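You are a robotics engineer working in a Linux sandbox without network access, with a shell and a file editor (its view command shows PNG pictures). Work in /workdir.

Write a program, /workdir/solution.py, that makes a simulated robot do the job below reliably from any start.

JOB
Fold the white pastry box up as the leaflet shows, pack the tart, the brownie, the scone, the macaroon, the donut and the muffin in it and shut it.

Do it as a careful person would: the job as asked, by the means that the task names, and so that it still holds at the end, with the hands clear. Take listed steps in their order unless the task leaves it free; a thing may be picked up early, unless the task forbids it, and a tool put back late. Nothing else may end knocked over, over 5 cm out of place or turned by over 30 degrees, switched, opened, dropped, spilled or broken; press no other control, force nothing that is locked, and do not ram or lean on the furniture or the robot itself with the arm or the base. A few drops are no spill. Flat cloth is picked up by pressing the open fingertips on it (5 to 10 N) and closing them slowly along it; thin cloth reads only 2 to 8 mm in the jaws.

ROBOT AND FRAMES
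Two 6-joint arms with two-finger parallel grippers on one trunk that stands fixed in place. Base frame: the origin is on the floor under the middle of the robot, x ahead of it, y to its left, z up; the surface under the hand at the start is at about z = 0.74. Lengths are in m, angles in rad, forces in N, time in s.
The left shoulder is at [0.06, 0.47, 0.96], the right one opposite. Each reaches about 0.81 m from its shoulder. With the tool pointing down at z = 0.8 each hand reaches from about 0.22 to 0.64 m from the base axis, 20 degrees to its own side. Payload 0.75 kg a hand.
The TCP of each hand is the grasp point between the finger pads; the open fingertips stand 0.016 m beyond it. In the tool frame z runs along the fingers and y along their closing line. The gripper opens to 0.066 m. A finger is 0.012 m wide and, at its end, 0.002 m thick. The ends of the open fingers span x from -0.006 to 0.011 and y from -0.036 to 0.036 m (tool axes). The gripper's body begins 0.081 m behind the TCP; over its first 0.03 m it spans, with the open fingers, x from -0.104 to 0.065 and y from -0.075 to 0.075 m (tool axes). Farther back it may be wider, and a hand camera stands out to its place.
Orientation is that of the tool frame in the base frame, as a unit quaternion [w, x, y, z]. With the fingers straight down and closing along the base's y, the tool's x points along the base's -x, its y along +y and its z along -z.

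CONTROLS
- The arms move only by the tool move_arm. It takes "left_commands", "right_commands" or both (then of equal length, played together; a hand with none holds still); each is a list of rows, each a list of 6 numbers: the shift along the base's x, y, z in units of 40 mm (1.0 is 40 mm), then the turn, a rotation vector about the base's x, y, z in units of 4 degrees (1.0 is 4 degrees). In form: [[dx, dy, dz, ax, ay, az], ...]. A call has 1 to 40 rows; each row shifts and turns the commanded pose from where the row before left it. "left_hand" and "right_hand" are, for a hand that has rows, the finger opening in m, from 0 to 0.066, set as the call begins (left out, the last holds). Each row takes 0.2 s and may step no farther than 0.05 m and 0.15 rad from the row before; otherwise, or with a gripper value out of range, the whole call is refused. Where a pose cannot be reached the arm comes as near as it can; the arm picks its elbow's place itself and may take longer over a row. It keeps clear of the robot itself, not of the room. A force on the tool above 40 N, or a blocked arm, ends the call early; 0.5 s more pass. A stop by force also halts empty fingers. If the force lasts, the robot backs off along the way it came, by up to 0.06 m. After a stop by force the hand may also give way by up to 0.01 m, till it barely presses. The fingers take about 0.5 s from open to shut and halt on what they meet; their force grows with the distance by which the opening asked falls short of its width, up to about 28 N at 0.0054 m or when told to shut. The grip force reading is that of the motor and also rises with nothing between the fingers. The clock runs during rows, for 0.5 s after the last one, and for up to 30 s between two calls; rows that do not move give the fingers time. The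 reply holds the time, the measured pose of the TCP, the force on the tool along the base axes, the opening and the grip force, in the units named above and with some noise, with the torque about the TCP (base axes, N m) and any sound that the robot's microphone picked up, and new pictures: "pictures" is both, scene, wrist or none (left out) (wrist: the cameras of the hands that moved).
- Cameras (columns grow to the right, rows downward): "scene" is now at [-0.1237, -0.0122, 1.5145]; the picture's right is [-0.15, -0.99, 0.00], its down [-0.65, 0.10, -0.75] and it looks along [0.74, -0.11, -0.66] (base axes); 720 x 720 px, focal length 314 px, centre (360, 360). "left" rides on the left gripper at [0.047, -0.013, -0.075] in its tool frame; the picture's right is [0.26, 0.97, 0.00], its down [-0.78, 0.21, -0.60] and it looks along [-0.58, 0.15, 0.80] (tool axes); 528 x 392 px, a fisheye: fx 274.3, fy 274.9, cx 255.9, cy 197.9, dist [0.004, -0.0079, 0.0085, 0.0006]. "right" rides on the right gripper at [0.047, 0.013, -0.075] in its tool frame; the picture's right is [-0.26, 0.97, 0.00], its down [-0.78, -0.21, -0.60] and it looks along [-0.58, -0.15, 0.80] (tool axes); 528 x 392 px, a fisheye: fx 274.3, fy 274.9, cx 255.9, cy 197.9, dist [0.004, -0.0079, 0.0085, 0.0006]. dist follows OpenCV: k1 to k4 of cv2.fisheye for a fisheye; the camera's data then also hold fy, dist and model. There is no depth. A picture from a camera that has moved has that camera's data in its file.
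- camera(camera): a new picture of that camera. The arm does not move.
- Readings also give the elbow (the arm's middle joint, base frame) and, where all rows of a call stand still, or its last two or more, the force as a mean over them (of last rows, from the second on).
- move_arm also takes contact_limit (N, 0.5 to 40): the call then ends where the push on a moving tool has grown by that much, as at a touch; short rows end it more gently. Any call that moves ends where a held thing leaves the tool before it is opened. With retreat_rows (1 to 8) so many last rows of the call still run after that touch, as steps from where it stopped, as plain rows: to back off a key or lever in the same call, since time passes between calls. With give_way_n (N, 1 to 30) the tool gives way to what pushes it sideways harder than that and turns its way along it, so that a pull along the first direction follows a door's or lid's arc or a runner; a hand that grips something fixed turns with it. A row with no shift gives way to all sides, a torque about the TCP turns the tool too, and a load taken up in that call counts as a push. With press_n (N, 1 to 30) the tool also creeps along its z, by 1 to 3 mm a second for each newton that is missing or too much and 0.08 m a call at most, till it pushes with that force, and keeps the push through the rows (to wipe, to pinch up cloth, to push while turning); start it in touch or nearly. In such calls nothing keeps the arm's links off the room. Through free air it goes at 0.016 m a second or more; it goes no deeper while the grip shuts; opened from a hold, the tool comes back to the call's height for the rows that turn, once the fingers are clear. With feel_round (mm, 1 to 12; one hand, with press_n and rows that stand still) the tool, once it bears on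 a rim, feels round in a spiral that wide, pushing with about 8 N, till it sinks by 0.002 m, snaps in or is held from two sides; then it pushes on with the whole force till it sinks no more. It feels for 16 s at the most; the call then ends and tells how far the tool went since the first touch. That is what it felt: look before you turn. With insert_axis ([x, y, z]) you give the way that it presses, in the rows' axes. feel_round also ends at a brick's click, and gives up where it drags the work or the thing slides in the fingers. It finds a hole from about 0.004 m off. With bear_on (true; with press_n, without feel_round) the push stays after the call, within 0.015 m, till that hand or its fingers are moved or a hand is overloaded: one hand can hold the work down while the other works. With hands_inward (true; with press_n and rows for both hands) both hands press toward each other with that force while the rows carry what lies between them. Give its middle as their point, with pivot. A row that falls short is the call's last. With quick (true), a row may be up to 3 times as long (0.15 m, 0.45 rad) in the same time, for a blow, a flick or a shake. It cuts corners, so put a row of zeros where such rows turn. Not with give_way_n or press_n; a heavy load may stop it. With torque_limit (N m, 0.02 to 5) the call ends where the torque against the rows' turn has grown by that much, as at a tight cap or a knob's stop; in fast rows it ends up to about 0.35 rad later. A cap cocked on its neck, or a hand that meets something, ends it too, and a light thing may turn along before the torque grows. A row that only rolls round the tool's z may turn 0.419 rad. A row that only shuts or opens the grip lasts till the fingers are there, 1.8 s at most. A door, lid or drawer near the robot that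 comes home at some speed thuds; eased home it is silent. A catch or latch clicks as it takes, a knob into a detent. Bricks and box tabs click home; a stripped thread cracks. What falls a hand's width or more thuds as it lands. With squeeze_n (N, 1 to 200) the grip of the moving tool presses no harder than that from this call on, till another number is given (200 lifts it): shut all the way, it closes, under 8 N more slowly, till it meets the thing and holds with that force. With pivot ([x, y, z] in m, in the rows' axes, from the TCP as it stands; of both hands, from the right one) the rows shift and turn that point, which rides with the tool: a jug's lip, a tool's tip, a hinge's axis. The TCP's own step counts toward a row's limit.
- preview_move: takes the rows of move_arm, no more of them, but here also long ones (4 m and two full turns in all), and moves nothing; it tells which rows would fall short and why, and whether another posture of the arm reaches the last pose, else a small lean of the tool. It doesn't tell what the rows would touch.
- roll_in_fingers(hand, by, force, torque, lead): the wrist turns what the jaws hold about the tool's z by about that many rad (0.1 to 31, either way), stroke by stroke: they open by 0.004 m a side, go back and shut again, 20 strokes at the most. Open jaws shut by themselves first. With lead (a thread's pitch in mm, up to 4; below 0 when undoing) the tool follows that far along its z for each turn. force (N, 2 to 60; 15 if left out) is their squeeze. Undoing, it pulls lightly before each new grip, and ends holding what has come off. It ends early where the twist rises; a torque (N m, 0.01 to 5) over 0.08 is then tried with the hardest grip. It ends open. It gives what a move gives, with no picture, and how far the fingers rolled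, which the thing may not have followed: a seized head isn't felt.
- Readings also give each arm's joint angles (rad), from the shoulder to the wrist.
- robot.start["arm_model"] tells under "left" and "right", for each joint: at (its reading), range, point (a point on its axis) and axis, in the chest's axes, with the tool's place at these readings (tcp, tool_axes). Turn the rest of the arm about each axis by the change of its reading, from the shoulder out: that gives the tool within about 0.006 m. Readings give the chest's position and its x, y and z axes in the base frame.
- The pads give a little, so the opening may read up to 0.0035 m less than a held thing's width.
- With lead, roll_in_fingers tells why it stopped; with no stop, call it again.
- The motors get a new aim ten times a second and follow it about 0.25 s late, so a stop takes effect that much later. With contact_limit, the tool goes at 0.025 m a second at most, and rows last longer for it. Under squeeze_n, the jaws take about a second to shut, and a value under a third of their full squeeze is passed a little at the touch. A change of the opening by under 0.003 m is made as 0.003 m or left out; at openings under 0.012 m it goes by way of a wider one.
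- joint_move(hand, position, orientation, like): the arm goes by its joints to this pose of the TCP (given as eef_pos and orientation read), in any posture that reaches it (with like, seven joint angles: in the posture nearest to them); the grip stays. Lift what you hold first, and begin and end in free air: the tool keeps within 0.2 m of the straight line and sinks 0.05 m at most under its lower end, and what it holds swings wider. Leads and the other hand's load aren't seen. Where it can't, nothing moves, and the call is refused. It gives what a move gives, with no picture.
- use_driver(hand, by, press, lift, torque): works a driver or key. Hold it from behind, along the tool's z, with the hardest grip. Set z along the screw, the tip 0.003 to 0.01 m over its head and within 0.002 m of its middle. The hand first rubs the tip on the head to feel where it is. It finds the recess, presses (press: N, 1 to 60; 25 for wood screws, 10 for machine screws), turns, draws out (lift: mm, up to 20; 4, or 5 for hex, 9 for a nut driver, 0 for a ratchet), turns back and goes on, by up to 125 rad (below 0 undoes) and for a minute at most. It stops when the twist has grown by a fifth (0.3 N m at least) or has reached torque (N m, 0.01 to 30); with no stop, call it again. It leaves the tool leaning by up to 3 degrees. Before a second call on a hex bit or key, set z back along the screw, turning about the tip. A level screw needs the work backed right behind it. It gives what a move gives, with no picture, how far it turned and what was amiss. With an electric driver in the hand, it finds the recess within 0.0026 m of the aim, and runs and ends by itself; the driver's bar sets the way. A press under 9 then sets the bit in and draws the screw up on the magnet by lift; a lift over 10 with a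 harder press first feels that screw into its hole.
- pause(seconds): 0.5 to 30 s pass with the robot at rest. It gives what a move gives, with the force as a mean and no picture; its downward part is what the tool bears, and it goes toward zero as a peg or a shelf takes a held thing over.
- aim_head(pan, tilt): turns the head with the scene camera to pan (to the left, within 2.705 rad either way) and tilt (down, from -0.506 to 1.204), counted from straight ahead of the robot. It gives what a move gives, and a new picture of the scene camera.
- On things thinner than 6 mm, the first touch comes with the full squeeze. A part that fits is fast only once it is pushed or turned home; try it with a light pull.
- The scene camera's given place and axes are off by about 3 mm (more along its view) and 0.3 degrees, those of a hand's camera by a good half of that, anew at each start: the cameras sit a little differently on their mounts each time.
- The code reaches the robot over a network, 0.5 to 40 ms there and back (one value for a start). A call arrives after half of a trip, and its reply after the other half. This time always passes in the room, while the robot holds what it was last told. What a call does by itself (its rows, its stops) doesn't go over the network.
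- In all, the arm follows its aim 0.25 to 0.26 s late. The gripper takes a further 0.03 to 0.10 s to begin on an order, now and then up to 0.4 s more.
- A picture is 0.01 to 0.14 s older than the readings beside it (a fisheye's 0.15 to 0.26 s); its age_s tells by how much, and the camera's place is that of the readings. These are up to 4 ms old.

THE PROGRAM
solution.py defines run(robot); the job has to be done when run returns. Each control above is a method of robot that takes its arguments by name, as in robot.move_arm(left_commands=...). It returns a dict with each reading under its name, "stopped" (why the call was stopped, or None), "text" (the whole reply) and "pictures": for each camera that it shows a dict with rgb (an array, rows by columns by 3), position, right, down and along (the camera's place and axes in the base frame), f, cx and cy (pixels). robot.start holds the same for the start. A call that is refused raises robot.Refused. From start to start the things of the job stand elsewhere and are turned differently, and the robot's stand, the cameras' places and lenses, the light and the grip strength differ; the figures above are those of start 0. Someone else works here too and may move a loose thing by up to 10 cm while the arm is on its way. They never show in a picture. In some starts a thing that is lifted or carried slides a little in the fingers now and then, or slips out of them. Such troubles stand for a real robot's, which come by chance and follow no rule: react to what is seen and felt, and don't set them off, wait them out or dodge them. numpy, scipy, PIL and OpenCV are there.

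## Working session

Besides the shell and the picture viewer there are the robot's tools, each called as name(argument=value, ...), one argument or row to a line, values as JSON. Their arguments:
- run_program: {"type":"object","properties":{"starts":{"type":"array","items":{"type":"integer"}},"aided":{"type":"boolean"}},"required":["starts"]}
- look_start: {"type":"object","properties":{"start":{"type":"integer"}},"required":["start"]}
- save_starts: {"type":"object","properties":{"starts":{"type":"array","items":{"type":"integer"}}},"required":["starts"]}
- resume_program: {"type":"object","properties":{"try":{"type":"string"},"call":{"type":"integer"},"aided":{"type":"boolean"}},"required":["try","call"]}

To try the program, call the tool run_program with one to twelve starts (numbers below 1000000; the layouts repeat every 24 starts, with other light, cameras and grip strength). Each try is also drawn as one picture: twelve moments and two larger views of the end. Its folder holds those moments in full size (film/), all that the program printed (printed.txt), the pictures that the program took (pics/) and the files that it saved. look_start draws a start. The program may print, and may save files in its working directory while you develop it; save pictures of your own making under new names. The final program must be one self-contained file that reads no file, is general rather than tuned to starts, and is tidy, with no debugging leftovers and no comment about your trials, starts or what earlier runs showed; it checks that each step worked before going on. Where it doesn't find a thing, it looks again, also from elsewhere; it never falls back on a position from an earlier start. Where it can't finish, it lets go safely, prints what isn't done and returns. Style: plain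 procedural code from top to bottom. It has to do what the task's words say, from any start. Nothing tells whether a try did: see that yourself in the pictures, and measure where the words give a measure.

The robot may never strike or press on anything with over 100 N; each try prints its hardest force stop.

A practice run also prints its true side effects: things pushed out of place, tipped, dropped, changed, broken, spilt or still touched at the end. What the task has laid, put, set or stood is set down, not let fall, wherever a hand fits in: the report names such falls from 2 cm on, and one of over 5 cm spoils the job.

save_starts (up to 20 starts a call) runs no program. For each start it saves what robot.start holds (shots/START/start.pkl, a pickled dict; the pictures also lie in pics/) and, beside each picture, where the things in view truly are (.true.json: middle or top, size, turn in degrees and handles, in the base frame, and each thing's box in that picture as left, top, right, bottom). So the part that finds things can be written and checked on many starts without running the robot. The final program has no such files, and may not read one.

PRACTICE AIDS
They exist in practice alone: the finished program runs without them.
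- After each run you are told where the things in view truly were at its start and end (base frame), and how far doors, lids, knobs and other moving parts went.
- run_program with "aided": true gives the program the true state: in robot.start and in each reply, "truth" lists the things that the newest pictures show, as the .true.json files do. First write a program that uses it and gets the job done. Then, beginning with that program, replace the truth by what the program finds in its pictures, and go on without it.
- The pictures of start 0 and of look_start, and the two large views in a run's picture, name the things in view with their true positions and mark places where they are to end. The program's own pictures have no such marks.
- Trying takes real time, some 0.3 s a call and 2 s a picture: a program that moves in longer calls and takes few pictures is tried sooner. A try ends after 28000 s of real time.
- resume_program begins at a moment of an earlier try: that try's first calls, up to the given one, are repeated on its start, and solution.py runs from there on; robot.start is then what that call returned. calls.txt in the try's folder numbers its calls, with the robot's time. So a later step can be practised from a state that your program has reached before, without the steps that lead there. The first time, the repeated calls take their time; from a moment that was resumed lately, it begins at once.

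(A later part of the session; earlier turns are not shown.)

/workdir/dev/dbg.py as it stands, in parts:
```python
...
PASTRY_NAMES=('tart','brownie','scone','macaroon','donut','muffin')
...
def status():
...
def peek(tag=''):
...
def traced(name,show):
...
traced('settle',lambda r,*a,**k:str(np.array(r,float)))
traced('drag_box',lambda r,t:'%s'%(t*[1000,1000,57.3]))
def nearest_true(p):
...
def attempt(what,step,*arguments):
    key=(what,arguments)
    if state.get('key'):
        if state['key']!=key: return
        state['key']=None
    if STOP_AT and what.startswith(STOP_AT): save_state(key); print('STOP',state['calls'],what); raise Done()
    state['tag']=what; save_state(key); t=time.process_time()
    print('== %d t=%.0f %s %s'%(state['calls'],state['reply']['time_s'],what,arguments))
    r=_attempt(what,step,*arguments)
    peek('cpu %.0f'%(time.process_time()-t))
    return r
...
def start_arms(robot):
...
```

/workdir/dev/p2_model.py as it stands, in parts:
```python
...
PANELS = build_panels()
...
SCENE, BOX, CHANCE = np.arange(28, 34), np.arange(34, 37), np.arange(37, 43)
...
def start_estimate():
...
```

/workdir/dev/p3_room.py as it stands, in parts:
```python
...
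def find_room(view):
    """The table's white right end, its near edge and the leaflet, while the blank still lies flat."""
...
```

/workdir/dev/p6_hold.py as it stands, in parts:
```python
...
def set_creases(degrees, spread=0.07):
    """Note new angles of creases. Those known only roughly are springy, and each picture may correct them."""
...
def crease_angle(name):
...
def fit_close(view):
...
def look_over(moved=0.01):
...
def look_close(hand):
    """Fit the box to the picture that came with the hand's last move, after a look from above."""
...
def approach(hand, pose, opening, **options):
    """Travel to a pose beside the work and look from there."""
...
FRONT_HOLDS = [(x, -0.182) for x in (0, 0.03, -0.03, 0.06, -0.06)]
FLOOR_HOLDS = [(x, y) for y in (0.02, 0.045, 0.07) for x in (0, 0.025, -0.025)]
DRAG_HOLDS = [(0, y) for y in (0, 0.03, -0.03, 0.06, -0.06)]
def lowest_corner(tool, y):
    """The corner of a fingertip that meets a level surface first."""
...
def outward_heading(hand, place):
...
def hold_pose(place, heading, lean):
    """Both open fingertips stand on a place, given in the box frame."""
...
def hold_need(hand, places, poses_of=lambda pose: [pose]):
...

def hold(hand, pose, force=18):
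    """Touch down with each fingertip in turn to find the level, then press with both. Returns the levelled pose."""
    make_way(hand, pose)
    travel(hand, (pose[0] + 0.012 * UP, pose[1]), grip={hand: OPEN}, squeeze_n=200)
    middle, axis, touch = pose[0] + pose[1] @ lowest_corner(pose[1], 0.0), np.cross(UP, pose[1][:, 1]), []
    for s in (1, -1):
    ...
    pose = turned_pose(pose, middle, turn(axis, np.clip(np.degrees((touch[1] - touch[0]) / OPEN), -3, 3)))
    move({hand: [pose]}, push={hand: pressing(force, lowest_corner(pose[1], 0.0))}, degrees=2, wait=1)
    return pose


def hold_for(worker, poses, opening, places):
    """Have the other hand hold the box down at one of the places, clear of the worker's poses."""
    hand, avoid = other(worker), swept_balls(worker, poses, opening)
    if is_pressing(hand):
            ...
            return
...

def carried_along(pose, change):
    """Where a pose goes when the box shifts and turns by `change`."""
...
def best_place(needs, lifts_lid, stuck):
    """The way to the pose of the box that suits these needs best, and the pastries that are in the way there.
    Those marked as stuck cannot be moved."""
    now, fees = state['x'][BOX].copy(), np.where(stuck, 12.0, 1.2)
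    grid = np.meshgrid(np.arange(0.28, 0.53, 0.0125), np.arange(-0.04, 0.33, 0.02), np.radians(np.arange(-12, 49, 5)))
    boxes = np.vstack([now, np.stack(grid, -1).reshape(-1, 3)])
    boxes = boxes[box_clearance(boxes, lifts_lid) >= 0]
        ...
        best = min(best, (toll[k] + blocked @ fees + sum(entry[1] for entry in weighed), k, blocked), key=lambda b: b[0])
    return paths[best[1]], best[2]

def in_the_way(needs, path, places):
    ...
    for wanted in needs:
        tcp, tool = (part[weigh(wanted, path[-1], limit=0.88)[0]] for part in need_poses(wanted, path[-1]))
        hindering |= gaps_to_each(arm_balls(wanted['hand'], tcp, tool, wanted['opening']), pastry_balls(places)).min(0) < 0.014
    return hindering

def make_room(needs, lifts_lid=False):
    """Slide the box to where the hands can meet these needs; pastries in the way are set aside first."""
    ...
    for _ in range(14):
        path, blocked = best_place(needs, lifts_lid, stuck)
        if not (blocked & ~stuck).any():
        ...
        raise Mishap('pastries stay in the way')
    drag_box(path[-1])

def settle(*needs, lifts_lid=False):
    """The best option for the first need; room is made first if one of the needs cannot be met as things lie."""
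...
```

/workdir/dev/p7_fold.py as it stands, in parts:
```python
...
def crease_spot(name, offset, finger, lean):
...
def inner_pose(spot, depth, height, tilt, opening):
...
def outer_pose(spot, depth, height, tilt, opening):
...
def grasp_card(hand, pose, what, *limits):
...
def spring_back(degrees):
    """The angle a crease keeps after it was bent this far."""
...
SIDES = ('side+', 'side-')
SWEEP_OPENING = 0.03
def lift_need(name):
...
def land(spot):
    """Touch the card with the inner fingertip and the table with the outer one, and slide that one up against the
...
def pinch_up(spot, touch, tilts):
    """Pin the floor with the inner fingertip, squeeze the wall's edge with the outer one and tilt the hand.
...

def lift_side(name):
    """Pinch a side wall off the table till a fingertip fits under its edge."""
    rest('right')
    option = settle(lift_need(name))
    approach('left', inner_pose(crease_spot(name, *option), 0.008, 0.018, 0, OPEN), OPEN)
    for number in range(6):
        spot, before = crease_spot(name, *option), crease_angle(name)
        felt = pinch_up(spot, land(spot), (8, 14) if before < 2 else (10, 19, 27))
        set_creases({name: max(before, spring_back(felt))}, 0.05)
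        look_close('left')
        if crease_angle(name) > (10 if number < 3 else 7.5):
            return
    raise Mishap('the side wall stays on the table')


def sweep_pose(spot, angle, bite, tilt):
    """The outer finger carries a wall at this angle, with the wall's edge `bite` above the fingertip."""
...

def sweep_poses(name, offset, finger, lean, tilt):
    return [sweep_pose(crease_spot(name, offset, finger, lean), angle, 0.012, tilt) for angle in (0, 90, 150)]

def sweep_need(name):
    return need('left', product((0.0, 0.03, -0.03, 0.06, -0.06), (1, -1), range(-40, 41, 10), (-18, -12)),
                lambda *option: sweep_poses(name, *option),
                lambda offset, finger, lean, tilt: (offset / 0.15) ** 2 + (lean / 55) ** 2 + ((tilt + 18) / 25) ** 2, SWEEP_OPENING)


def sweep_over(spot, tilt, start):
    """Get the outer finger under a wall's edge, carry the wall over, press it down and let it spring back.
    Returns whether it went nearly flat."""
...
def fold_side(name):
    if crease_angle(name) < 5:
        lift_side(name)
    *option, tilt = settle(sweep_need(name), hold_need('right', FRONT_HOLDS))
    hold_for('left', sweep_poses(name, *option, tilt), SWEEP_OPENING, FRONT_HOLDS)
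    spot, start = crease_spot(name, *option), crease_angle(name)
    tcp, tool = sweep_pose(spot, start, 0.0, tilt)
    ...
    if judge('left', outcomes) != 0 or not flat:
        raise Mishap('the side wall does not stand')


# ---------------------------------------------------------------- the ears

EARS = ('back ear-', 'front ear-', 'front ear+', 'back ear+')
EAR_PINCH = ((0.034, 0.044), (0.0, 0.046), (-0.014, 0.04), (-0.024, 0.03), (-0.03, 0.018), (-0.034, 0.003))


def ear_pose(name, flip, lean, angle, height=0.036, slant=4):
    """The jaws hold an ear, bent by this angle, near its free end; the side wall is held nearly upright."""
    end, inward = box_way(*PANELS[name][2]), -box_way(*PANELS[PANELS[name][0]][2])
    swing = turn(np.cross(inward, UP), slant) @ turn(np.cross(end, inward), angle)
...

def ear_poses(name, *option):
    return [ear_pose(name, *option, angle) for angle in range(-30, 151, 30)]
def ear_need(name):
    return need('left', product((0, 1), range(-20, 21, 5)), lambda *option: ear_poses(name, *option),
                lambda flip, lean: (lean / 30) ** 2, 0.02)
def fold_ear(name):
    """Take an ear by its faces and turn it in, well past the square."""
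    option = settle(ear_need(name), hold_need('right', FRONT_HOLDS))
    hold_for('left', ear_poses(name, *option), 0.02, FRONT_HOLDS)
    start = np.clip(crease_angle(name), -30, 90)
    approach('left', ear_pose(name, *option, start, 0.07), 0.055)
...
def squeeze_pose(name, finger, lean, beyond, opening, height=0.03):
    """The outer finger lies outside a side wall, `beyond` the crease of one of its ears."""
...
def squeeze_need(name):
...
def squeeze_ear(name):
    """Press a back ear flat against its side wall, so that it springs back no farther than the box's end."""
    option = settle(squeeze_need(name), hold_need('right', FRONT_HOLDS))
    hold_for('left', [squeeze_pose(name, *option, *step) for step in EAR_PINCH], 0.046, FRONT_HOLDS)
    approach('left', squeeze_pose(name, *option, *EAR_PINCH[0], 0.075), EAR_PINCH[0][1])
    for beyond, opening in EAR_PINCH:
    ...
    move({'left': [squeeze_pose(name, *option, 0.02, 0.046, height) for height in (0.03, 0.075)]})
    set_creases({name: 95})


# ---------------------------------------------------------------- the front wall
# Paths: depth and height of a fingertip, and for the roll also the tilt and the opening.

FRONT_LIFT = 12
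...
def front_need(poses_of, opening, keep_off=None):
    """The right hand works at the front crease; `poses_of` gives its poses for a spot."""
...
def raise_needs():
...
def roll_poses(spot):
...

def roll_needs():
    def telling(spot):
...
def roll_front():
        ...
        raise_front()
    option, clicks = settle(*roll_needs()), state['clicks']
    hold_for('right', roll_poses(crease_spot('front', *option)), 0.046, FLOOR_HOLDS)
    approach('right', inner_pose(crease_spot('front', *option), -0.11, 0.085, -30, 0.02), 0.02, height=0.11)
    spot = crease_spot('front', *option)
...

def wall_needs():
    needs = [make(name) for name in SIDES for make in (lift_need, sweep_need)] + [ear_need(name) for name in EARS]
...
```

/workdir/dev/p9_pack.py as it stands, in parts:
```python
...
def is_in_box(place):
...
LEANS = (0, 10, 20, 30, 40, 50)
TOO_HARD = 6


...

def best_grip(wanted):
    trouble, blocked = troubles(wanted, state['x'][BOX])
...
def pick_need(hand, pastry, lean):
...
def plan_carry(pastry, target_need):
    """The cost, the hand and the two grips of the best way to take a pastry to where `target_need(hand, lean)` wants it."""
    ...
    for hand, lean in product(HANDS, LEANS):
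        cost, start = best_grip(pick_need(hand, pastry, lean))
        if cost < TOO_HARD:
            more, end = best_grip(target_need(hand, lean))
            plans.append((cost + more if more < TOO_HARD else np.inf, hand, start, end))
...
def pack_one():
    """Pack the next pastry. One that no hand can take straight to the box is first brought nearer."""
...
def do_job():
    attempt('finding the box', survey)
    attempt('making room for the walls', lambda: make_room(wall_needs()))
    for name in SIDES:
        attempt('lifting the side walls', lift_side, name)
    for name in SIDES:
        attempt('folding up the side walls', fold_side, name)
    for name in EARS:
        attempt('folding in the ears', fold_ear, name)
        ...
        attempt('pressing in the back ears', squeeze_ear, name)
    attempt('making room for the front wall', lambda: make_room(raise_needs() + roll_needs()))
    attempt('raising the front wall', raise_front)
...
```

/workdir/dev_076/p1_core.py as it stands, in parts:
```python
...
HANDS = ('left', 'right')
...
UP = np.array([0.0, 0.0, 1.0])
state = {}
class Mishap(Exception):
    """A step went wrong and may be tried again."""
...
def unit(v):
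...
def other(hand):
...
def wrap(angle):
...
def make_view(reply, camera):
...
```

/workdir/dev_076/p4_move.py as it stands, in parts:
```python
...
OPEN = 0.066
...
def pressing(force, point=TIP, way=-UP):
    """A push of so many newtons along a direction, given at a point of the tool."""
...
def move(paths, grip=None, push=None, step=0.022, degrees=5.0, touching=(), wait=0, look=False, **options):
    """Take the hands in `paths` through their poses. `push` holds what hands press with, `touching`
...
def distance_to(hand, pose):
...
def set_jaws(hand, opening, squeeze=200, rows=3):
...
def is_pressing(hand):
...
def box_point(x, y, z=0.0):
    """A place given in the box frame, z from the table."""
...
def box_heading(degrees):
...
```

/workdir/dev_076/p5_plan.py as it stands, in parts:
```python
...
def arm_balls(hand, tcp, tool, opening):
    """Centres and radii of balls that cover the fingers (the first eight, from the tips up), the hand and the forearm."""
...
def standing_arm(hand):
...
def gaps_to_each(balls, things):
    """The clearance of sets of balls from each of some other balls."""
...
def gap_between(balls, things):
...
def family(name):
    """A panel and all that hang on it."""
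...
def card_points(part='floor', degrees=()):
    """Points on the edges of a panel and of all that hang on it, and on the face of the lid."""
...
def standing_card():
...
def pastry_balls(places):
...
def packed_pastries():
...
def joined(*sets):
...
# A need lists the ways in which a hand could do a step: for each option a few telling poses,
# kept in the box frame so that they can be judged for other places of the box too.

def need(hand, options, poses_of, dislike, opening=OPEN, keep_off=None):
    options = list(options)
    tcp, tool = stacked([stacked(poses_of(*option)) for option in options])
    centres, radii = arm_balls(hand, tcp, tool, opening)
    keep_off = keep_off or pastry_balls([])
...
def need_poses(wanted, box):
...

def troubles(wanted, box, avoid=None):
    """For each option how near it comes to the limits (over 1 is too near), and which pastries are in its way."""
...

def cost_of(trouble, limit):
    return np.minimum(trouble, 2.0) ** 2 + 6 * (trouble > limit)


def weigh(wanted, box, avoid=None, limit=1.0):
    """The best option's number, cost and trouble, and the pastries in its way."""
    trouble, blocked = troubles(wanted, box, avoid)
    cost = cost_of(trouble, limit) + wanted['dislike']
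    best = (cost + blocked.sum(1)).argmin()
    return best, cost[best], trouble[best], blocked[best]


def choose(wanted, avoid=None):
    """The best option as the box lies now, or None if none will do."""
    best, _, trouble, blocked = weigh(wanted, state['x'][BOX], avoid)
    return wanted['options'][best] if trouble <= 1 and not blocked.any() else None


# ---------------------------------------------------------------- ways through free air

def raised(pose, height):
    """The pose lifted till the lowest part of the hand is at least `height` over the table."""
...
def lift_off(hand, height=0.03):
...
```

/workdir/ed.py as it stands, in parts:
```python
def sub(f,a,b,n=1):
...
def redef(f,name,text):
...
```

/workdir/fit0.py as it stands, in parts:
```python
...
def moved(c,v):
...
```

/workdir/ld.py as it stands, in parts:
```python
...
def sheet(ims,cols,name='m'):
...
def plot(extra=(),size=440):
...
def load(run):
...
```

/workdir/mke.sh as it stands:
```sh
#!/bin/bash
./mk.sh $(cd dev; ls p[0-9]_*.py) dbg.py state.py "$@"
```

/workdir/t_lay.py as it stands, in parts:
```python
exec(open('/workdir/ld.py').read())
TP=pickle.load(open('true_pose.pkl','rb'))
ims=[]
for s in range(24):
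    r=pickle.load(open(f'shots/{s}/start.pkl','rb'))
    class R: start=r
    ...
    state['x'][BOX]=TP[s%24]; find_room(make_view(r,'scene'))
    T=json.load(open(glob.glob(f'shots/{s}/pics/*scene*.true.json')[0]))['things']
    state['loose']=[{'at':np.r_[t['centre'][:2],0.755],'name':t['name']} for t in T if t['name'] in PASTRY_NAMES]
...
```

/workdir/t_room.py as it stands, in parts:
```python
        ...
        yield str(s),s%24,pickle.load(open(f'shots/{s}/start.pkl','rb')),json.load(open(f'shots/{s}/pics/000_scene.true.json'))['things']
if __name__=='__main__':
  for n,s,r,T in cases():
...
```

```bash
cd /workdir; rm -rf dev_080; cp -r dev dev_080; cat > edit1.py <<'E'
from ed import *
# ---- planner: pairs of worker and holder
redef('p5_plan.py','weigh','''def weigh(wanted, box, avoid=None, limit=1.0):
    """The best option's number, cost and trouble, and the pastries in its way. Where the other hand holds the box
    meanwhile, an option also bears what it costs that hand to keep clear of it."""
    trouble, blocked = troubles(wanted, box, avoid)
    cost = cost_of(trouble, limit) + wanted['dislike']
    if 'holder' in wanted:
        alone = troubles(wanted['holder'], box)[0]
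        holding = np.maximum(np.vstack([wanted['nearness'], alone]), alone)
        extra = cost_of(holding, limit) + wanted['holder']['dislike']
        cost += extra[:-1].min(1) - extra[-1].min()
        trouble = np.maximum(trouble, holding[:-1].min(1))
    best = (cost + blocked.sum(1)).argmin()
    return best, cost[best], trouble[best], blocked[best]
''')
sub('p5_plan.py','''def cost_of(trouble, limit):
    return np.minimum(trouble, 2.0) ** 2 + 6 * (trouble > limit)
''','''def cost_of(trouble, limit):
    return np.minimum(trouble, 2.0) ** 2 + TOO_HARD * (trouble > limit)
''')
sub('p5_plan.py','''# kept in the box frame so that they can be judged for other places of the box too.

''','''# kept in the box frame so that they can be judged for other places of the box too.

TOO_HARD = 6


''')
sub('p9_pack.py','TOO_HARD = 6\n','')
sub('p5_plan.py','''def troubles(wanted, box, avoid=None):''','''def option_balls(wanted, box, number):
    centres, radii = arm_balls(wanted['hand'], *(part[number] for part in need_poses(wanted, box)), wanted['opening'])
    return centres.reshape(-1, 3), np.tile(radii, len(centres))


def troubles(wanted, box, avoid=None):''')
sub('p5_plan.py','''# ---------------------------------------------------------------- ways through free air
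''','''def best_option(wanted, boxes):
    """The cost and the option that does best at all these poses of the box."""
    trouble, blocked = (np.max(part, 0) for part in zip(*[troubles(wanted, box) for box in boxes]))
    cost = cost_of(trouble, 1.1) + wanted['dislike'] + TOO_HARD * blocked.any(1)
    return cost.min(), wanted['options'][cost.argmin()]


# ---------------------------------------------------------------- ways through free air
''')
redef('p9_pack.py','best_grip','')
sub('p9_pack.py','best_grip(pick_need(hand, pastry, lean))',"best_option(pick_need(hand, pastry, lean), [state['x'][BOX]])")
sub('p9_pack.py','best_grip(target_need(hand, lean))',"best_option(target_need(hand, lean), [state['x'][BOX]])")
redef('p5_plan.py','swept_balls','')
sub('p5_plan.py','''def choose(wanted, avoid=None):
    """The best option as the box lies now, or None if none will do."""
    best, _, trouble, blocked = weigh(wanted, state['x'][BOX], avoid)''','''def choose(wanted):
    """The best option as the box lies now, or None if none will do."""
    best, _, trouble, blocked = weigh(wanted, state['x'][BOX])''')
# ---- holding
redef('p6_hold.py','hold_need','''def hold_need(hand, places):
    def dislike(place, heading, lean):
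        swing = wrap(box_heading(heading) - outward_heading(hand, box_point(*place)))
        return 0.03 * places.index(place) + 0.3 * swing ** 2 + ((lean - 38) / 70) ** 2

    ahead = 15 * round(np.degrees(outward_heading(hand, (0.4, 0.1)) - box_heading(0)) / 15)
    return need(hand, product(places, range(ahead - 75, ahead + 76, 15), (5, 15, 24, 32, 39, 46)), lambda *option: [hold_pose(*option)],
                dislike, OPEN, joined(standing_card(), packed_pastries()))


def with_holder(needs, places):
    """The needs of one hand, and the other hand's need to hold the box down meanwhile at one of the places."""
    holder = hold_need(other(needs[0]['hand']), places)
    centres, radii = arm_balls(holder['hand'], *need_poses(holder, state['x'][BOX]), OPEN)
    for wanted in needs:
        gaps = [gap_between((centres[:, 0, :-5], radii[:-5]), option_balls(wanted, state['x'][BOX], k)) for k in range(len(wanted['options']))]
        wanted['holder'], wanted['nearness'] = holder, (0.05 - np.array(gaps)) / 0.035
    return needs + [holder]
''')
sub('p6_hold.py','def hold(hand, pose, force=18):','def hold(hand, pose, force):')
sub('p6_hold.py','''    move({hand: [pose]}, push={hand: pressing(force, lowest_corner(pose[1], 0.0))}, degrees=2, wait=1)
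''','''    move({hand: [(pose[0] + 0.008 * UP, pose[1])]}, touching=(hand,), degrees=2)
    move({hand: [pose]}, push={hand: pressing(force, lowest_corner(pose[1], 0.0))}, step=0.003, wait=1)
''')
redef('p6_hold.py','hold_for','''def hold_for(wanted, places):
    """Have the other hand hold the box down at one of the places, clear of the work. Returns the option for that work."""
    worker, hand = wanted['hand'], other(wanted['hand'])
    option = settle(*with_holder([wanted], places))
    avoid = option_balls(wanted, state['x'][BOX], wanted['options'].index(option))
    if is_pressing(hand):
        if state['held at'] in places and gap_between(standing_arm(hand), avoid) > 0.025:
            return option
        lift_off(hand)
    holder = hold_need(hand, places)
    best, _, trouble, _ = weigh(holder, state['x'][BOX], avoid)
    if trouble > 1.2:
        raise Mishap('the other hand finds no place to hold the box')
    pose, state['held at'] = hold_pose(*holder['options'][best]), holder['options'][best][0]
    if is_pressing(worker):
        lift_off(worker)
    if gap_between(arm_balls(hand, *raised(pose, 0.06), OPEN), standing_arm(worker)) < 0.03:
        rest(worker)
    hold(hand, pose, 23)
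    return option
''')
redef('p6_hold.py','drag_box','''def standing_walls():
    return [name for name in SIDES + ('front',) if crease_angle(name) > 75]


def wall_grasp(name, offset, finger, lean, height=0.03):
    return inner_pose(crease_spot(name, offset, finger, lean), 0.001, height, 0, 0.0)


def wall_need(hand):
    lid = card_points('back')
    return need(hand, product(standing_walls(), (0.0, 0.03, -0.03, 0.06, -0.06), (1, -1), range(-40, 41, 10)),
                lambda *option: [wall_grasp(*option), wall_grasp(*option, 0.07)],
                lambda name, offset, finger, lean: (offset / 0.15) ** 2 + (lean / 55) ** 2, 0.03, (lid, np.zeros(len(lid))))


def carry_box(hand, option, change):
    """Take a standing wall by its faces, and shift and turn the box by it."""
    approach(hand, wall_grasp(*option, 0.07), 0.036)
    tcp, tool = wall_grasp(*option)
    grasp_card(hand, (tcp, tool), 'the wall', 0.0004, 0.009)
    poses = [carried_along((tcp + 0.003 * UP, tool), share * change) for share in np.linspace(0, 1, 11)]
    state['x'][BOX] += change
    move({hand: poses + [wall_grasp(*option)]}, touching=(hand,), step=0.012, degrees=4, wait=1)
    set_jaws(hand, 0.03)
    move({hand: [wall_grasp(*option, 0.08)]}, look=True)
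    look_over(0.02)
    fit_close(make_view(state['reply'], hand))


def drag_box(hand, option, change):
    """Shift the flat blank under two fingertips. It cannot be turned that way."""
    tcp, tool = hold(hand, hold_pose(*option), 14)
    way = np.r_[change[:2], 0.0]
    move({hand: [(tcp + way + 0.004 * unit(way), tool)]}, push={hand: pressing(14, lowest_corner(tool, 0.0), 0.3 * unit(way) - UP)}, step=0.01)
    state['x'][BOX] += change
    lift_off(hand, 0.07)
    look_over()


def move_box(target):
    """Bring the box to a new pose, in as many legs as the hands' reach asks for."""
    flat = not standing_walls()
    for _ in range(5):
        change = np.r_[target[:2] - state['x'][BOX[:2]], 0.0 if flat else wrap(target[2] - state['x'][BOX[2]])]
        if np.abs(change / [0.008, 0.01, 0.045]).max() < 1:
            return
        needs = {hand: hold_need(hand, DRAG_HOLDS) if flat else wall_need(hand) for hand in HANDS}
        for share in (1.0, 0.6, 0.3):
            path = state['x'][BOX] + np.outer((0, share / 2, share), change)
            cost, option, hand = min((*best_option(needs[hand], path), hand) for hand in HANDS)
            if cost < TOO_HARD:
                break
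        else:
            raise Mishap('no hand can move the box')
        rest(other(hand))
        (drag_box if flat else carry_box)(hand, option, share * change)
''')
sub('p6_hold.py','''    """The way to the pose of the box that suits these needs best, and the pastries that are in the way there.
    Those marked as stuck cannot be moved."""''','''    """The cost of the pose of the box that suits these needs best, the way there, and the pastries that are in the way.
    Those marked as stuck cannot be moved."""''')
sub('p6_hold.py','''    grid = np.meshgrid(np.arange(0.28, 0.53, 0.0125), np.arange(-0.04, 0.33, 0.02), np.radians(np.arange(-12, 49, 5)))
''','''    turns = np.radians(np.arange(-12, 49, 5)) if standing_walls() else now[2]
    grid = np.meshgrid(np.arange(0.28, 0.53, 0.0125), np.arange(-0.04, 0.33, 0.02), turns)
''')
sub('p6_hold.py','    return paths[best[1]], best[2]','    return best[0], paths[best[1]], best[2]')
sub('p6_hold.py','''        tcp, tool = (part[weigh(wanted, path[-1], limit=0.88)[0]] for part in need_poses(wanted, path[-1]))
        hindering |= gaps_to_each(arm_balls(wanted['hand'], tcp, tool, wanted['opening']), pastry_balls(places)).min(0) < 0.014
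''','''        hindering |= gaps_to_each(option_balls(wanted, path[-1], weigh(wanted, path[-1], limit=0.88)[0]), pastry_balls(places)) < 0.014
''')
sub('p6_hold.py','        path, blocked = best_place(needs, lifts_lid, stuck)','        _, path, blocked = best_place(needs, lifts_lid, stuck)')
sub('p6_hold.py','    drag_box(path[-1])','    move_box(path[-1])')
# ---- folding
redef('p7_fold.py','lift_side','''def lift_side(name):
    """Pinch a side wall off the table till a fingertip fits under its edge."""
    rest('right')
    for number in range(6):
        option = settle(lift_need(name))
        pose = inner_pose(crease_spot(name, *option), 0.008, 0.018, 0, OPEN)
        if not number or distance_to('left', pose) > 0.035:
            approach('left', pose, OPEN)
        spot, before = crease_spot(name, *option), crease_angle(name)
        felt = pinch_up(spot, land(spot), (8, 14) if before < 2 else (10, 19, 27))
        set_creases({name: max(before, spring_back(felt))}, 0.05)
        look_close('left')
        if crease_angle(name) > (10 if number < 3 else 7.5):
            return
    raise Mishap('the side wall stays on the table')
''')
redef('p7_fold.py','sweep_need','''def sweep_need(name):
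    """The finger is best set near the front, where the other hand holds the box against its push."""
    front = -PANELS[name][2][0]
    return need('left', product(front * np.array([0.075, 0.05, 0.025, 0.0]), (1, -1), range(-40, 41, 10), (-18, -12)),
                lambda *option: [sweep_pose(crease_spot(name, *option[:3]), angle, 0.012, option[3]) for angle in (0, 90, 150)],
                lambda offset, finger, lean, tilt: (front * offset / 0.075 - 1) ** 2 * 0.7 + (lean / 55) ** 2 + ((tilt + 18) / 25) ** 2,
                SWEEP_OPENING)
''')
redef('p7_fold.py','sweep_poses','')
sub('p7_fold.py','''    if crease_angle(name) < 5:
        lift_side(name)
    *option, tilt = settle(sweep_need(name), hold_need('right', FRONT_HOLDS))
    hold_for('left', sweep_poses(name, *option, tilt), SWEEP_OPENING, FRONT_HOLDS)
''','''    if crease_angle(name) < 7.5:
        lift_side(name)
    *option, tilt = hold_for(sweep_need(name), FRONT_HOLDS)
''')
sub('p7_fold.py','''        raise Mishap('the side wall does not stand')
''','''        raise Mishap('the side wall does not stand')


def side_needs(name, more=()):
    return [lift_need(name)] + with_holder([sweep_need(name), *more], FRONT_HOLDS)


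def easier_side():
    """The side wall for which the flat blank can be placed better."""
    find_pastries()
    return min(SIDES, key=lambda name: best_place(side_needs(name), False, np.zeros(len(state['loose']), bool))[0])
''')
redef('p7_fold.py','ear_poses','')
sub('p7_fold.py','lambda *option: ear_poses(name, *option),','lambda *option: [ear_pose(name, *option, angle) for angle in range(-30, 151, 30)],')
sub('p7_fold.py','''    option = settle(ear_need(name), hold_need('right', FRONT_HOLDS))
    hold_for('left', ear_poses(name, *option), 0.02, FRONT_HOLDS)
''','''    option = hold_for(ear_need(name), FRONT_HOLDS)
''')
sub('p7_fold.py','''    option = settle(squeeze_need(name), hold_need('right', FRONT_HOLDS))
    hold_for('left', [squeeze_pose(name, *option, *step) for step in EAR_PINCH], 0.046, FRONT_HOLDS)
''','''    option = hold_for(squeeze_need(name), FRONT_HOLDS)
''')
sub('p7_fold.py','''    set_creases({name: 95})
''','''    set_creases({name: 95})


def ear_needs():
    return [ear_need(name) for name in EARS] + [squeeze_need(name) for name in EARS[::3]]
''')
redef('p7_fold.py','roll_needs','''def roll_need():
    return front_need(lambda spot: roll_poses(spot)[::2] + [outer_pose(spot, 0.0, 0.0, 0, 0.007)], 0.04)
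''')
sub('p7_fold.py','''    option, clicks = settle(*roll_needs()), state['clicks']
    hold_for('right', roll_poses(crease_spot('front', *option)), 0.046, FLOOR_HOLDS)
''','''    option, clicks = hold_for(roll_need(), FLOOR_HOLDS), state['clicks']
''')
redef('p7_fold.py','wall_needs','''def front_needs():
    return raise_needs() + with_holder([roll_need()], FLOOR_HOLDS)
''')
sub('p9_pack.py','''    attempt('making room for the walls', lambda: make_room(wall_needs()))
    for name in SIDES:
        attempt('lifting the side walls', lift_side, name)
    for name in SIDES:
        attempt('folding up the side walls', fold_side, name)
''','''    first = attempt('choosing a side wall', easier_side)
    second = SIDES[1 - SIDES.index(first)]
    attempt('making room for a side wall', lambda: make_room(side_needs(first)))
    attempt('folding up a side wall', fold_side, first)
    attempt('making room for the other side wall', lambda: make_room(side_needs(second, ear_needs())))
    attempt('folding up the other side wall', fold_side, second)
''')
sub('p9_pack.py',"lambda: make_room(raise_needs() + roll_needs()))","lambda: make_room(front_needs()))")
sub('dbg.py',"traced('drag_box',lambda r,t:'%s'%(t*[1000,1000,57.3]))","""traced('move_box',lambda r,t:'%s'%(t*[1000,1000,57.3]))
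traced('carry_box',lambda r,h,o,c:'%s %s %s %s'%(h,o,c*[1000,1000,57.3],status()))
traced('easier_side',lambda r:r)""")
sub('dbg.py',"""        if state['key']!=key: return
""","""        if state['key']!=key: return state.get('first')
""")
sub('dbg.py',"""    peek('cpu""","""    if r: state['first']=r
    peek('cpu""")
E
python edit1.py; cat ed.py; cat > t_plan.py <<'E'
exec(open('/workdir/ld.py').read())
import time
TP=pickle.load(open('true_pose.pkl','rb'))
def find_pastries(): pass
def let_go(): pass
def rest(h): pass
def drag_box(h,o,c):
    state['x'][BOX]+=c; t=state['x'][BOX]; out.append('%s[%s](%.0f,%.0f,%.0f)'%(h[0].upper(),o[0] if isinstance(o[0],str) else 'drag',t[0]*1000,t[1]*1000,np.degrees(t[2])))
carry_box=drag_box
def carry_pastry(p,tn):
    c,h,s,e=plan_carry(p,tn); state['loose']=[q for q in state['loose'] if q is not p]
    out.append('%s%s%d(%.0f,%.0f)'%(p['name'][:2],h[0].upper(),s[2],e[0][0]*100,e[0][1]*100) if not is_in_box(np.r_[e[0][:2],0]) else '%s%s%d'%(p['name'][:2],h[0].upper(),s[2]))
    return dict(p,at=np.r_[e[0][:2],0.755],turn=p['turn']+e[1]-s[1])
def count_packed(): pass
def stage(name,needs,lifts):
    t=time.time(); out.append('|'+name)
    try: make_room(needs(),lifts)
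    except Mishap as m: out.append('MISHAP '+str(m))
    tr=[weigh(n,state['x'][BOX])[2] for n in needs()]
    out.append('%s%.2f#%d %.0fs'%('!!' if max(tr)>1 else '',max(tr),np.argmax(tr),time.time()-t))
    if PLOT: ims.append(plot(size=300))
def setup(s):
    r=pickle.load(open(f'shots/{s}/start.pkl','rb'))
    class R: start=r
    start_estimate(); start_arms(R); state.update({'edges': [], 'leaflet': None, 'loose': [], 'packed': [], 'empty': [],'springy':{}})
    state['x'][BOX]=TP[s%24]; find_room(make_view(r,'scene'))
    T=json.load(open(glob.glob(f'shots/{s}/pics/*scene*.true.json')[0]))['things']
    state['loose']=[{'at':np.r_[t['centre'][:2],0.755],'name':t['name'],'turn':np.radians(t['yaw']) if t['name']=='brownie' else np.nan} for t in T if t['name'] in PASTRY_NAMES]
PLOT='-p' in sys.argv; ims=[]
for s in [int(a) for a in sys.argv[1:] if a!='-p'] if __name__=='__main__' else []:
    setup(s)
    out=['%d: (%.0f,%.0f,%.0f)'%(s,TP[s%24][0]*1000,TP[s%24][1]*1000,np.degrees(TP[s%24][2]))]
    if PLOT: ims.append(plot(size=300))
    first=easier_side(); second=SIDES[1-SIDES.index(first)]
    stage(first,lambda:side_needs(first),False)
    set_creases(dict(zip(family(first),(92,-41,-41))))
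    stage('walls',lambda:side_needs(second,ear_needs()),False)
    set_creases(dict.fromkeys(SIDES+EARS,90))
    stage('front',front_needs,False)
    set_creases({'front':90,'top':88,'inner':92})
    stage('lid',lid_needs,True)
    set_creases({'wing-':97,'wing+':97,'flap':72,'back':35,'lid':10})
    stage('pack',pack_needs,True); t=time.time()
    for k in range(14):
        if state['loose']:
            try: pack_one()
            except Mishap as m: out.append('MISHAP '+str(m)); break
    print(' '.join(out),flush=True)
if PLOT: sheet(ims,6)
E
nproc; time OMP_NUM_THREADS=1 python t_plan.py 0
```

```text
def sub(f,a,b,n=1):
    f='/workdir/dev/'+f; s=open(f).read(); assert s.count(a)>=1,(f,a); assert n==0 or s.count(a)==1,('many',f,a); open(f,'w').write(s.replace(a,b))
def redef(f,name,text):
    import re
    f='/workdir/dev/'+f; s=open(f).read(); m=re.search(r'^def %s\(.*?(?=^\S|\Z)'%name,s[s.index('def %s('%name):].replace('def ','def ',1),re.S|re.M)
    i=s.index('def %s('%name); j=re.search(r'\n\n\n|\n*\Z',s[i:]).start()+i
    open(f,'w').write(s[:i]+text.strip('\n')+s[j:] if text.strip() else s[:i]+s[j:].lstrip('\n'))
2
0: (470,203,12) |side- 0.47#1 1s |walls L[side-](380,260,-7) 0.56#4 9s |front L[side+](343,120,-2) 0.55#2 7s |lid R[front](355,20,-7) 0.56#6 3s |pack R[front](343,40,-2) 0.89#0 2s scR20 muR30 maR30 doR10 brR0 taR0
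real	0m26.668s
user	0m24.180s
sys	0m2.360s
```

```bash
cd /workdir; export OMP_NUM_THREADS=1; (python t_plan.py 1 2 3 4 5 6 7 8 9 10 11 12 > o1.txt 2>&1 &  python t_plan.py 13 14 15 16 17 18 19 20 21 22 23 > o2.txt 2>&1; wait); cat o1.txt o2.txt | sed -E 's/ [0-9]+s / /g'
```

```text
1: (389,153,-1) |side- L[drag](480,160,-1) 0.21#1 |walls L[side-](380,240,-7) 0.62#4 |front L[side-](418,100,28) 0.52#2 |lid L[side-](443,20,-2) 0.37#6 |pack L[side-](355,40,-12) 0.89#0 scR20 doR30 brR10 maR10 muR20 taR0
2: (336,240,37) |side- doR30(61,-22) L[drag](355,200,37) 0.52#1 |walls scR10(28,-0) L[side-](380,120,28) !!1.97#4 |front 0.45#2 |lid brR30(37,-9) R[front](518,0,38) !!1.59#2 |pack taR10(55,-27) brR40(61,-13) R[side-](430,-40,3) 0.77#0 scL10 maR30 brR30 taR10 doR20 MISHAP no hand can take a pastry to the box
3: (394,227,-14) |side- L[drag](493,200,-14) 0.24#1 |walls L[side-](393,300,-12) 0.60#3 |front L[side-](380,140,-2) 0.59#2 |lid L[side-](405,40,-2) 0.52#6 |pack doR0(37,-27) R[front](343,40,-2) 0.89#0 maR20 muR30 doR0 brR10 scR0 taR0
4: (428,92,12) |side- 0.09#2 |walls L[side-](380,260,-7) 0.56#4 |front L[side-](405,20,18) 0.19#2 |lid L[side-](405,0,-7) 0.37#6 |pack R[front](405,-40,-7) 0.80#1 scR10 doR20 brR30 taR0 maR0 muR0
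5: (415,226,-4) |side- L[drag](455,180,-4) 0.10#1 |walls L[side-](380,240,-7) 0.62#4 |front L[side+](355,120,13) 0.51#2 |lid L[side-](405,0,-7) 0.37#6 |pack 0.89#0 scR20 maR30 muR0 taR10 doR0 brR0
6: (446,142,20) |side- 0.24#1 |walls L[side-](380,260,-7) 0.56#4 |front L[side-](393,60,28) 0.21#1 |lid L[side-](405,20,-7) 0.40#6 |pack taR0(30,-24) R[front](380,-20,-7) 0.80#1 scR10 brR20 taR0 doR20 muR10 maR0
7: (426,95,-5) |side- L[drag](455,100,-5) 0.00#0 |walls L[side-](380,240,-7) 0.62#4 |front L[side-](380,40,23) 0.11#2 |lid L[side-](430,20,-7) 0.41#1 |pack R[front](430,-20,3) 0.94#0 maR10 scR40 brR0 doR20 muR0 taR0
8: (292,146,32) |side+ scR0(48,-20) R[drag](305,140,32) 0.08#2 |walls muL40(57,17) L[side+](393,160,33) !!1.26#4 |front L[side+](305,100,3) 0.49#2 |lid R[front](380,20,8) 0.81#6 |pack 0.89#0 taR20 scR40 muL20 maR30 doR10 MISHAP no hand can take a pastry to the box
9: (385,83,-27) |side- L[drag](430,100,-27) 0.27#1 |walls L[side-](393,260,-7) 0.55#4 |front L[side-](355,80,13) 0.23#2 |lid L[side-](405,0,-7) 0.37#6 |pack 0.89#0 scR20 muR30 doR0 brR10 maR0 taR0
10: (393,232,11) |side+ 0.25#2 |walls L[side+](430,280,-12) 0.69#3 |front L[side+](343,140,8) 0.64#2 |lid L[side-](418,40,-2) 0.48#6 |pack R[front](343,40,-2) 0.89#0 taR20 scR30 doR40 maR10 muR10 brR30
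11: (371,166,2) |side- L[drag](443,180,2) 0.23#1 |walls L[side-](380,240,-7) 0.62#4 |front L[side+](305,100,-7) 0.31#2 |lid R[front](405,20,-7) 0.40#6 |pack R[front](380,20,-7) 0.89#0 scR20 taR30 maR20 muR10 brR0 doR0
12: (385,108,6) |side- L[drag](443,120,6) 0.05#2 |walls L[side-](380,240,-7) 0.62#4 |front L[side-](355,80,13) 0.23#2 |lid L[side-](405,0,-7) 0.37#6 |pack R[front](405,-40,-7) 0.80#1 scR10 doR20 taR10 brR0 maR0 muR20
13: (409,182,-9) |side- L[drag](468,200,-9) 0.21#1 |walls L[side-](380,240,-7) 0.62#4 |front L[side+](393,160,28) 0.62#2 |lid L[side-](393,60,-2) 0.58#6 |pack taR10(46,-27) L[side-](355,0,-7) 0.80#1 brR10 maR20 doR30 scR0 taR0 muR10
14: (391,209,13) |side+ 0.24#1 |walls L[side+](430,280,-12) 0.69#3 |front L[side+](293,140,3) 0.53#2 |lid R[front](393,40,-7) 0.46#6 |pack taR0(39,-33) R[front](380,-20,-7) 0.80#1 scR10 doR20 maR0 brR0 taR0 muR0
15: (287,179,38) |side+ L[drag](330,180,38) 0.27#2 |walls doR50(50,-20) L[side+](393,160,28) !!1.37#4 |front L[side+](330,120,13) 0.36#2 |lid R[front](380,20,8) 0.81#6 |pack 0.89#0 taR20 scR40 brR40 maL20 doR0 muR20
16: (429,152,-30) |side- brR10(44,-20) 0.33#1 |walls L[side-](393,260,-7) 0.55#4 |front L[side-](355,120,8) 0.50#2 |lid L[side-](393,0,-7) 0.42#6 |pack R[front](380,20,-12) 0.89#0 doR20 taR30 muR10 brR10 maR0 scR20
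17: (455,141,-6) |side- L[drag](493,140,-6) 0.07#1 |walls L[side-](393,260,-2) 0.65#4 |front L[side-](393,120,3) 0.70#2 |lid L[side-](418,40,-2) 0.48#6 |pack muR0(35,-33) doR10(48,-29) L[side-](418,0,-12) 0.90#1 scR20 brR30 taR0 doR10 maR20 muR0
18: (449,155,-1) |side- L[drag](480,180,-1) 0.27#1 |walls L[side-](380,260,-2) 0.66#4 |front muR10(35,-20) L[side-](418,120,18) 0.64#2 |lid L[side-](418,20,-7) 0.41#6 |pack maR10(50,-29) L[side-](380,0,-2) 0.88#0 taR10 doR30 muR0 brR10 scR0 maR0
19: (378,148,-0) |side- L[drag](468,180,-0) 0.21#1 |walls L[side-](380,240,-7) 0.62#4 |front L[side-](355,100,13) 0.39#2 |lid L[side-](405,20,-7) 0.40#6 |pack R[front](355,20,-7) 0.89#0 muR20 taR30 brR0 doR10 scR0 maR10
20: (451,160,-18) |side- 0.18#1 |walls L[side-](380,260,-2) 0.66#4 |front L[side-](355,120,-12) 0.70#2 |lid L[side-](393,40,-7) 0.46#6 |pack L[side-](355,20,3) 0.90#0 scR10 doR30 muR20 brR10 taR0 maR0
21: (404,92,13) |side- 0.49#1 |walls L[side-](380,240,-7) 0.62#4 |front L[side-](380,40,23) 0.22#2 |lid L[side-](405,0,-7) 0.37#6 |pack 0.89#0 maR20 brR30 muR0 doR10 taR0 scR20
22: (496,199,-19) |side- 0.18#1 |walls L[side-](393,260,-2) 0.65#4 |front taR0(37,-27) L[side-](405,100,-12) 0.68#2 |lid L[side-](405,0,-7) 0.37#6 |pack scR10(46,-24) 0.89#0 muR20 doR30 scR0 taR10 brR0 maR30
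23: (297,200,73) |side+ 0.67#2 |walls maR20(46,-18) muL30(37,-9) scL40(44,-11) L[side+](393,160,33) !!1.26#4 |front 0.69#2 |lid scR0(55,-24) muR10(55,-16) brR30(57,-7) L[side-](405,0,13) 0.85#6 |pack R[front](380,20,-2) 0.89#0 brR30 maR30 muR20 scR20 taR20 MISHAP no hand can take a pastry to the box
```

```bash
cd /workdir; cat dev/e0.py; ./mke.sh e0.py; python -c "import ast;ast.parse(open('solution.py').read())"
```

```text
(no output)
```

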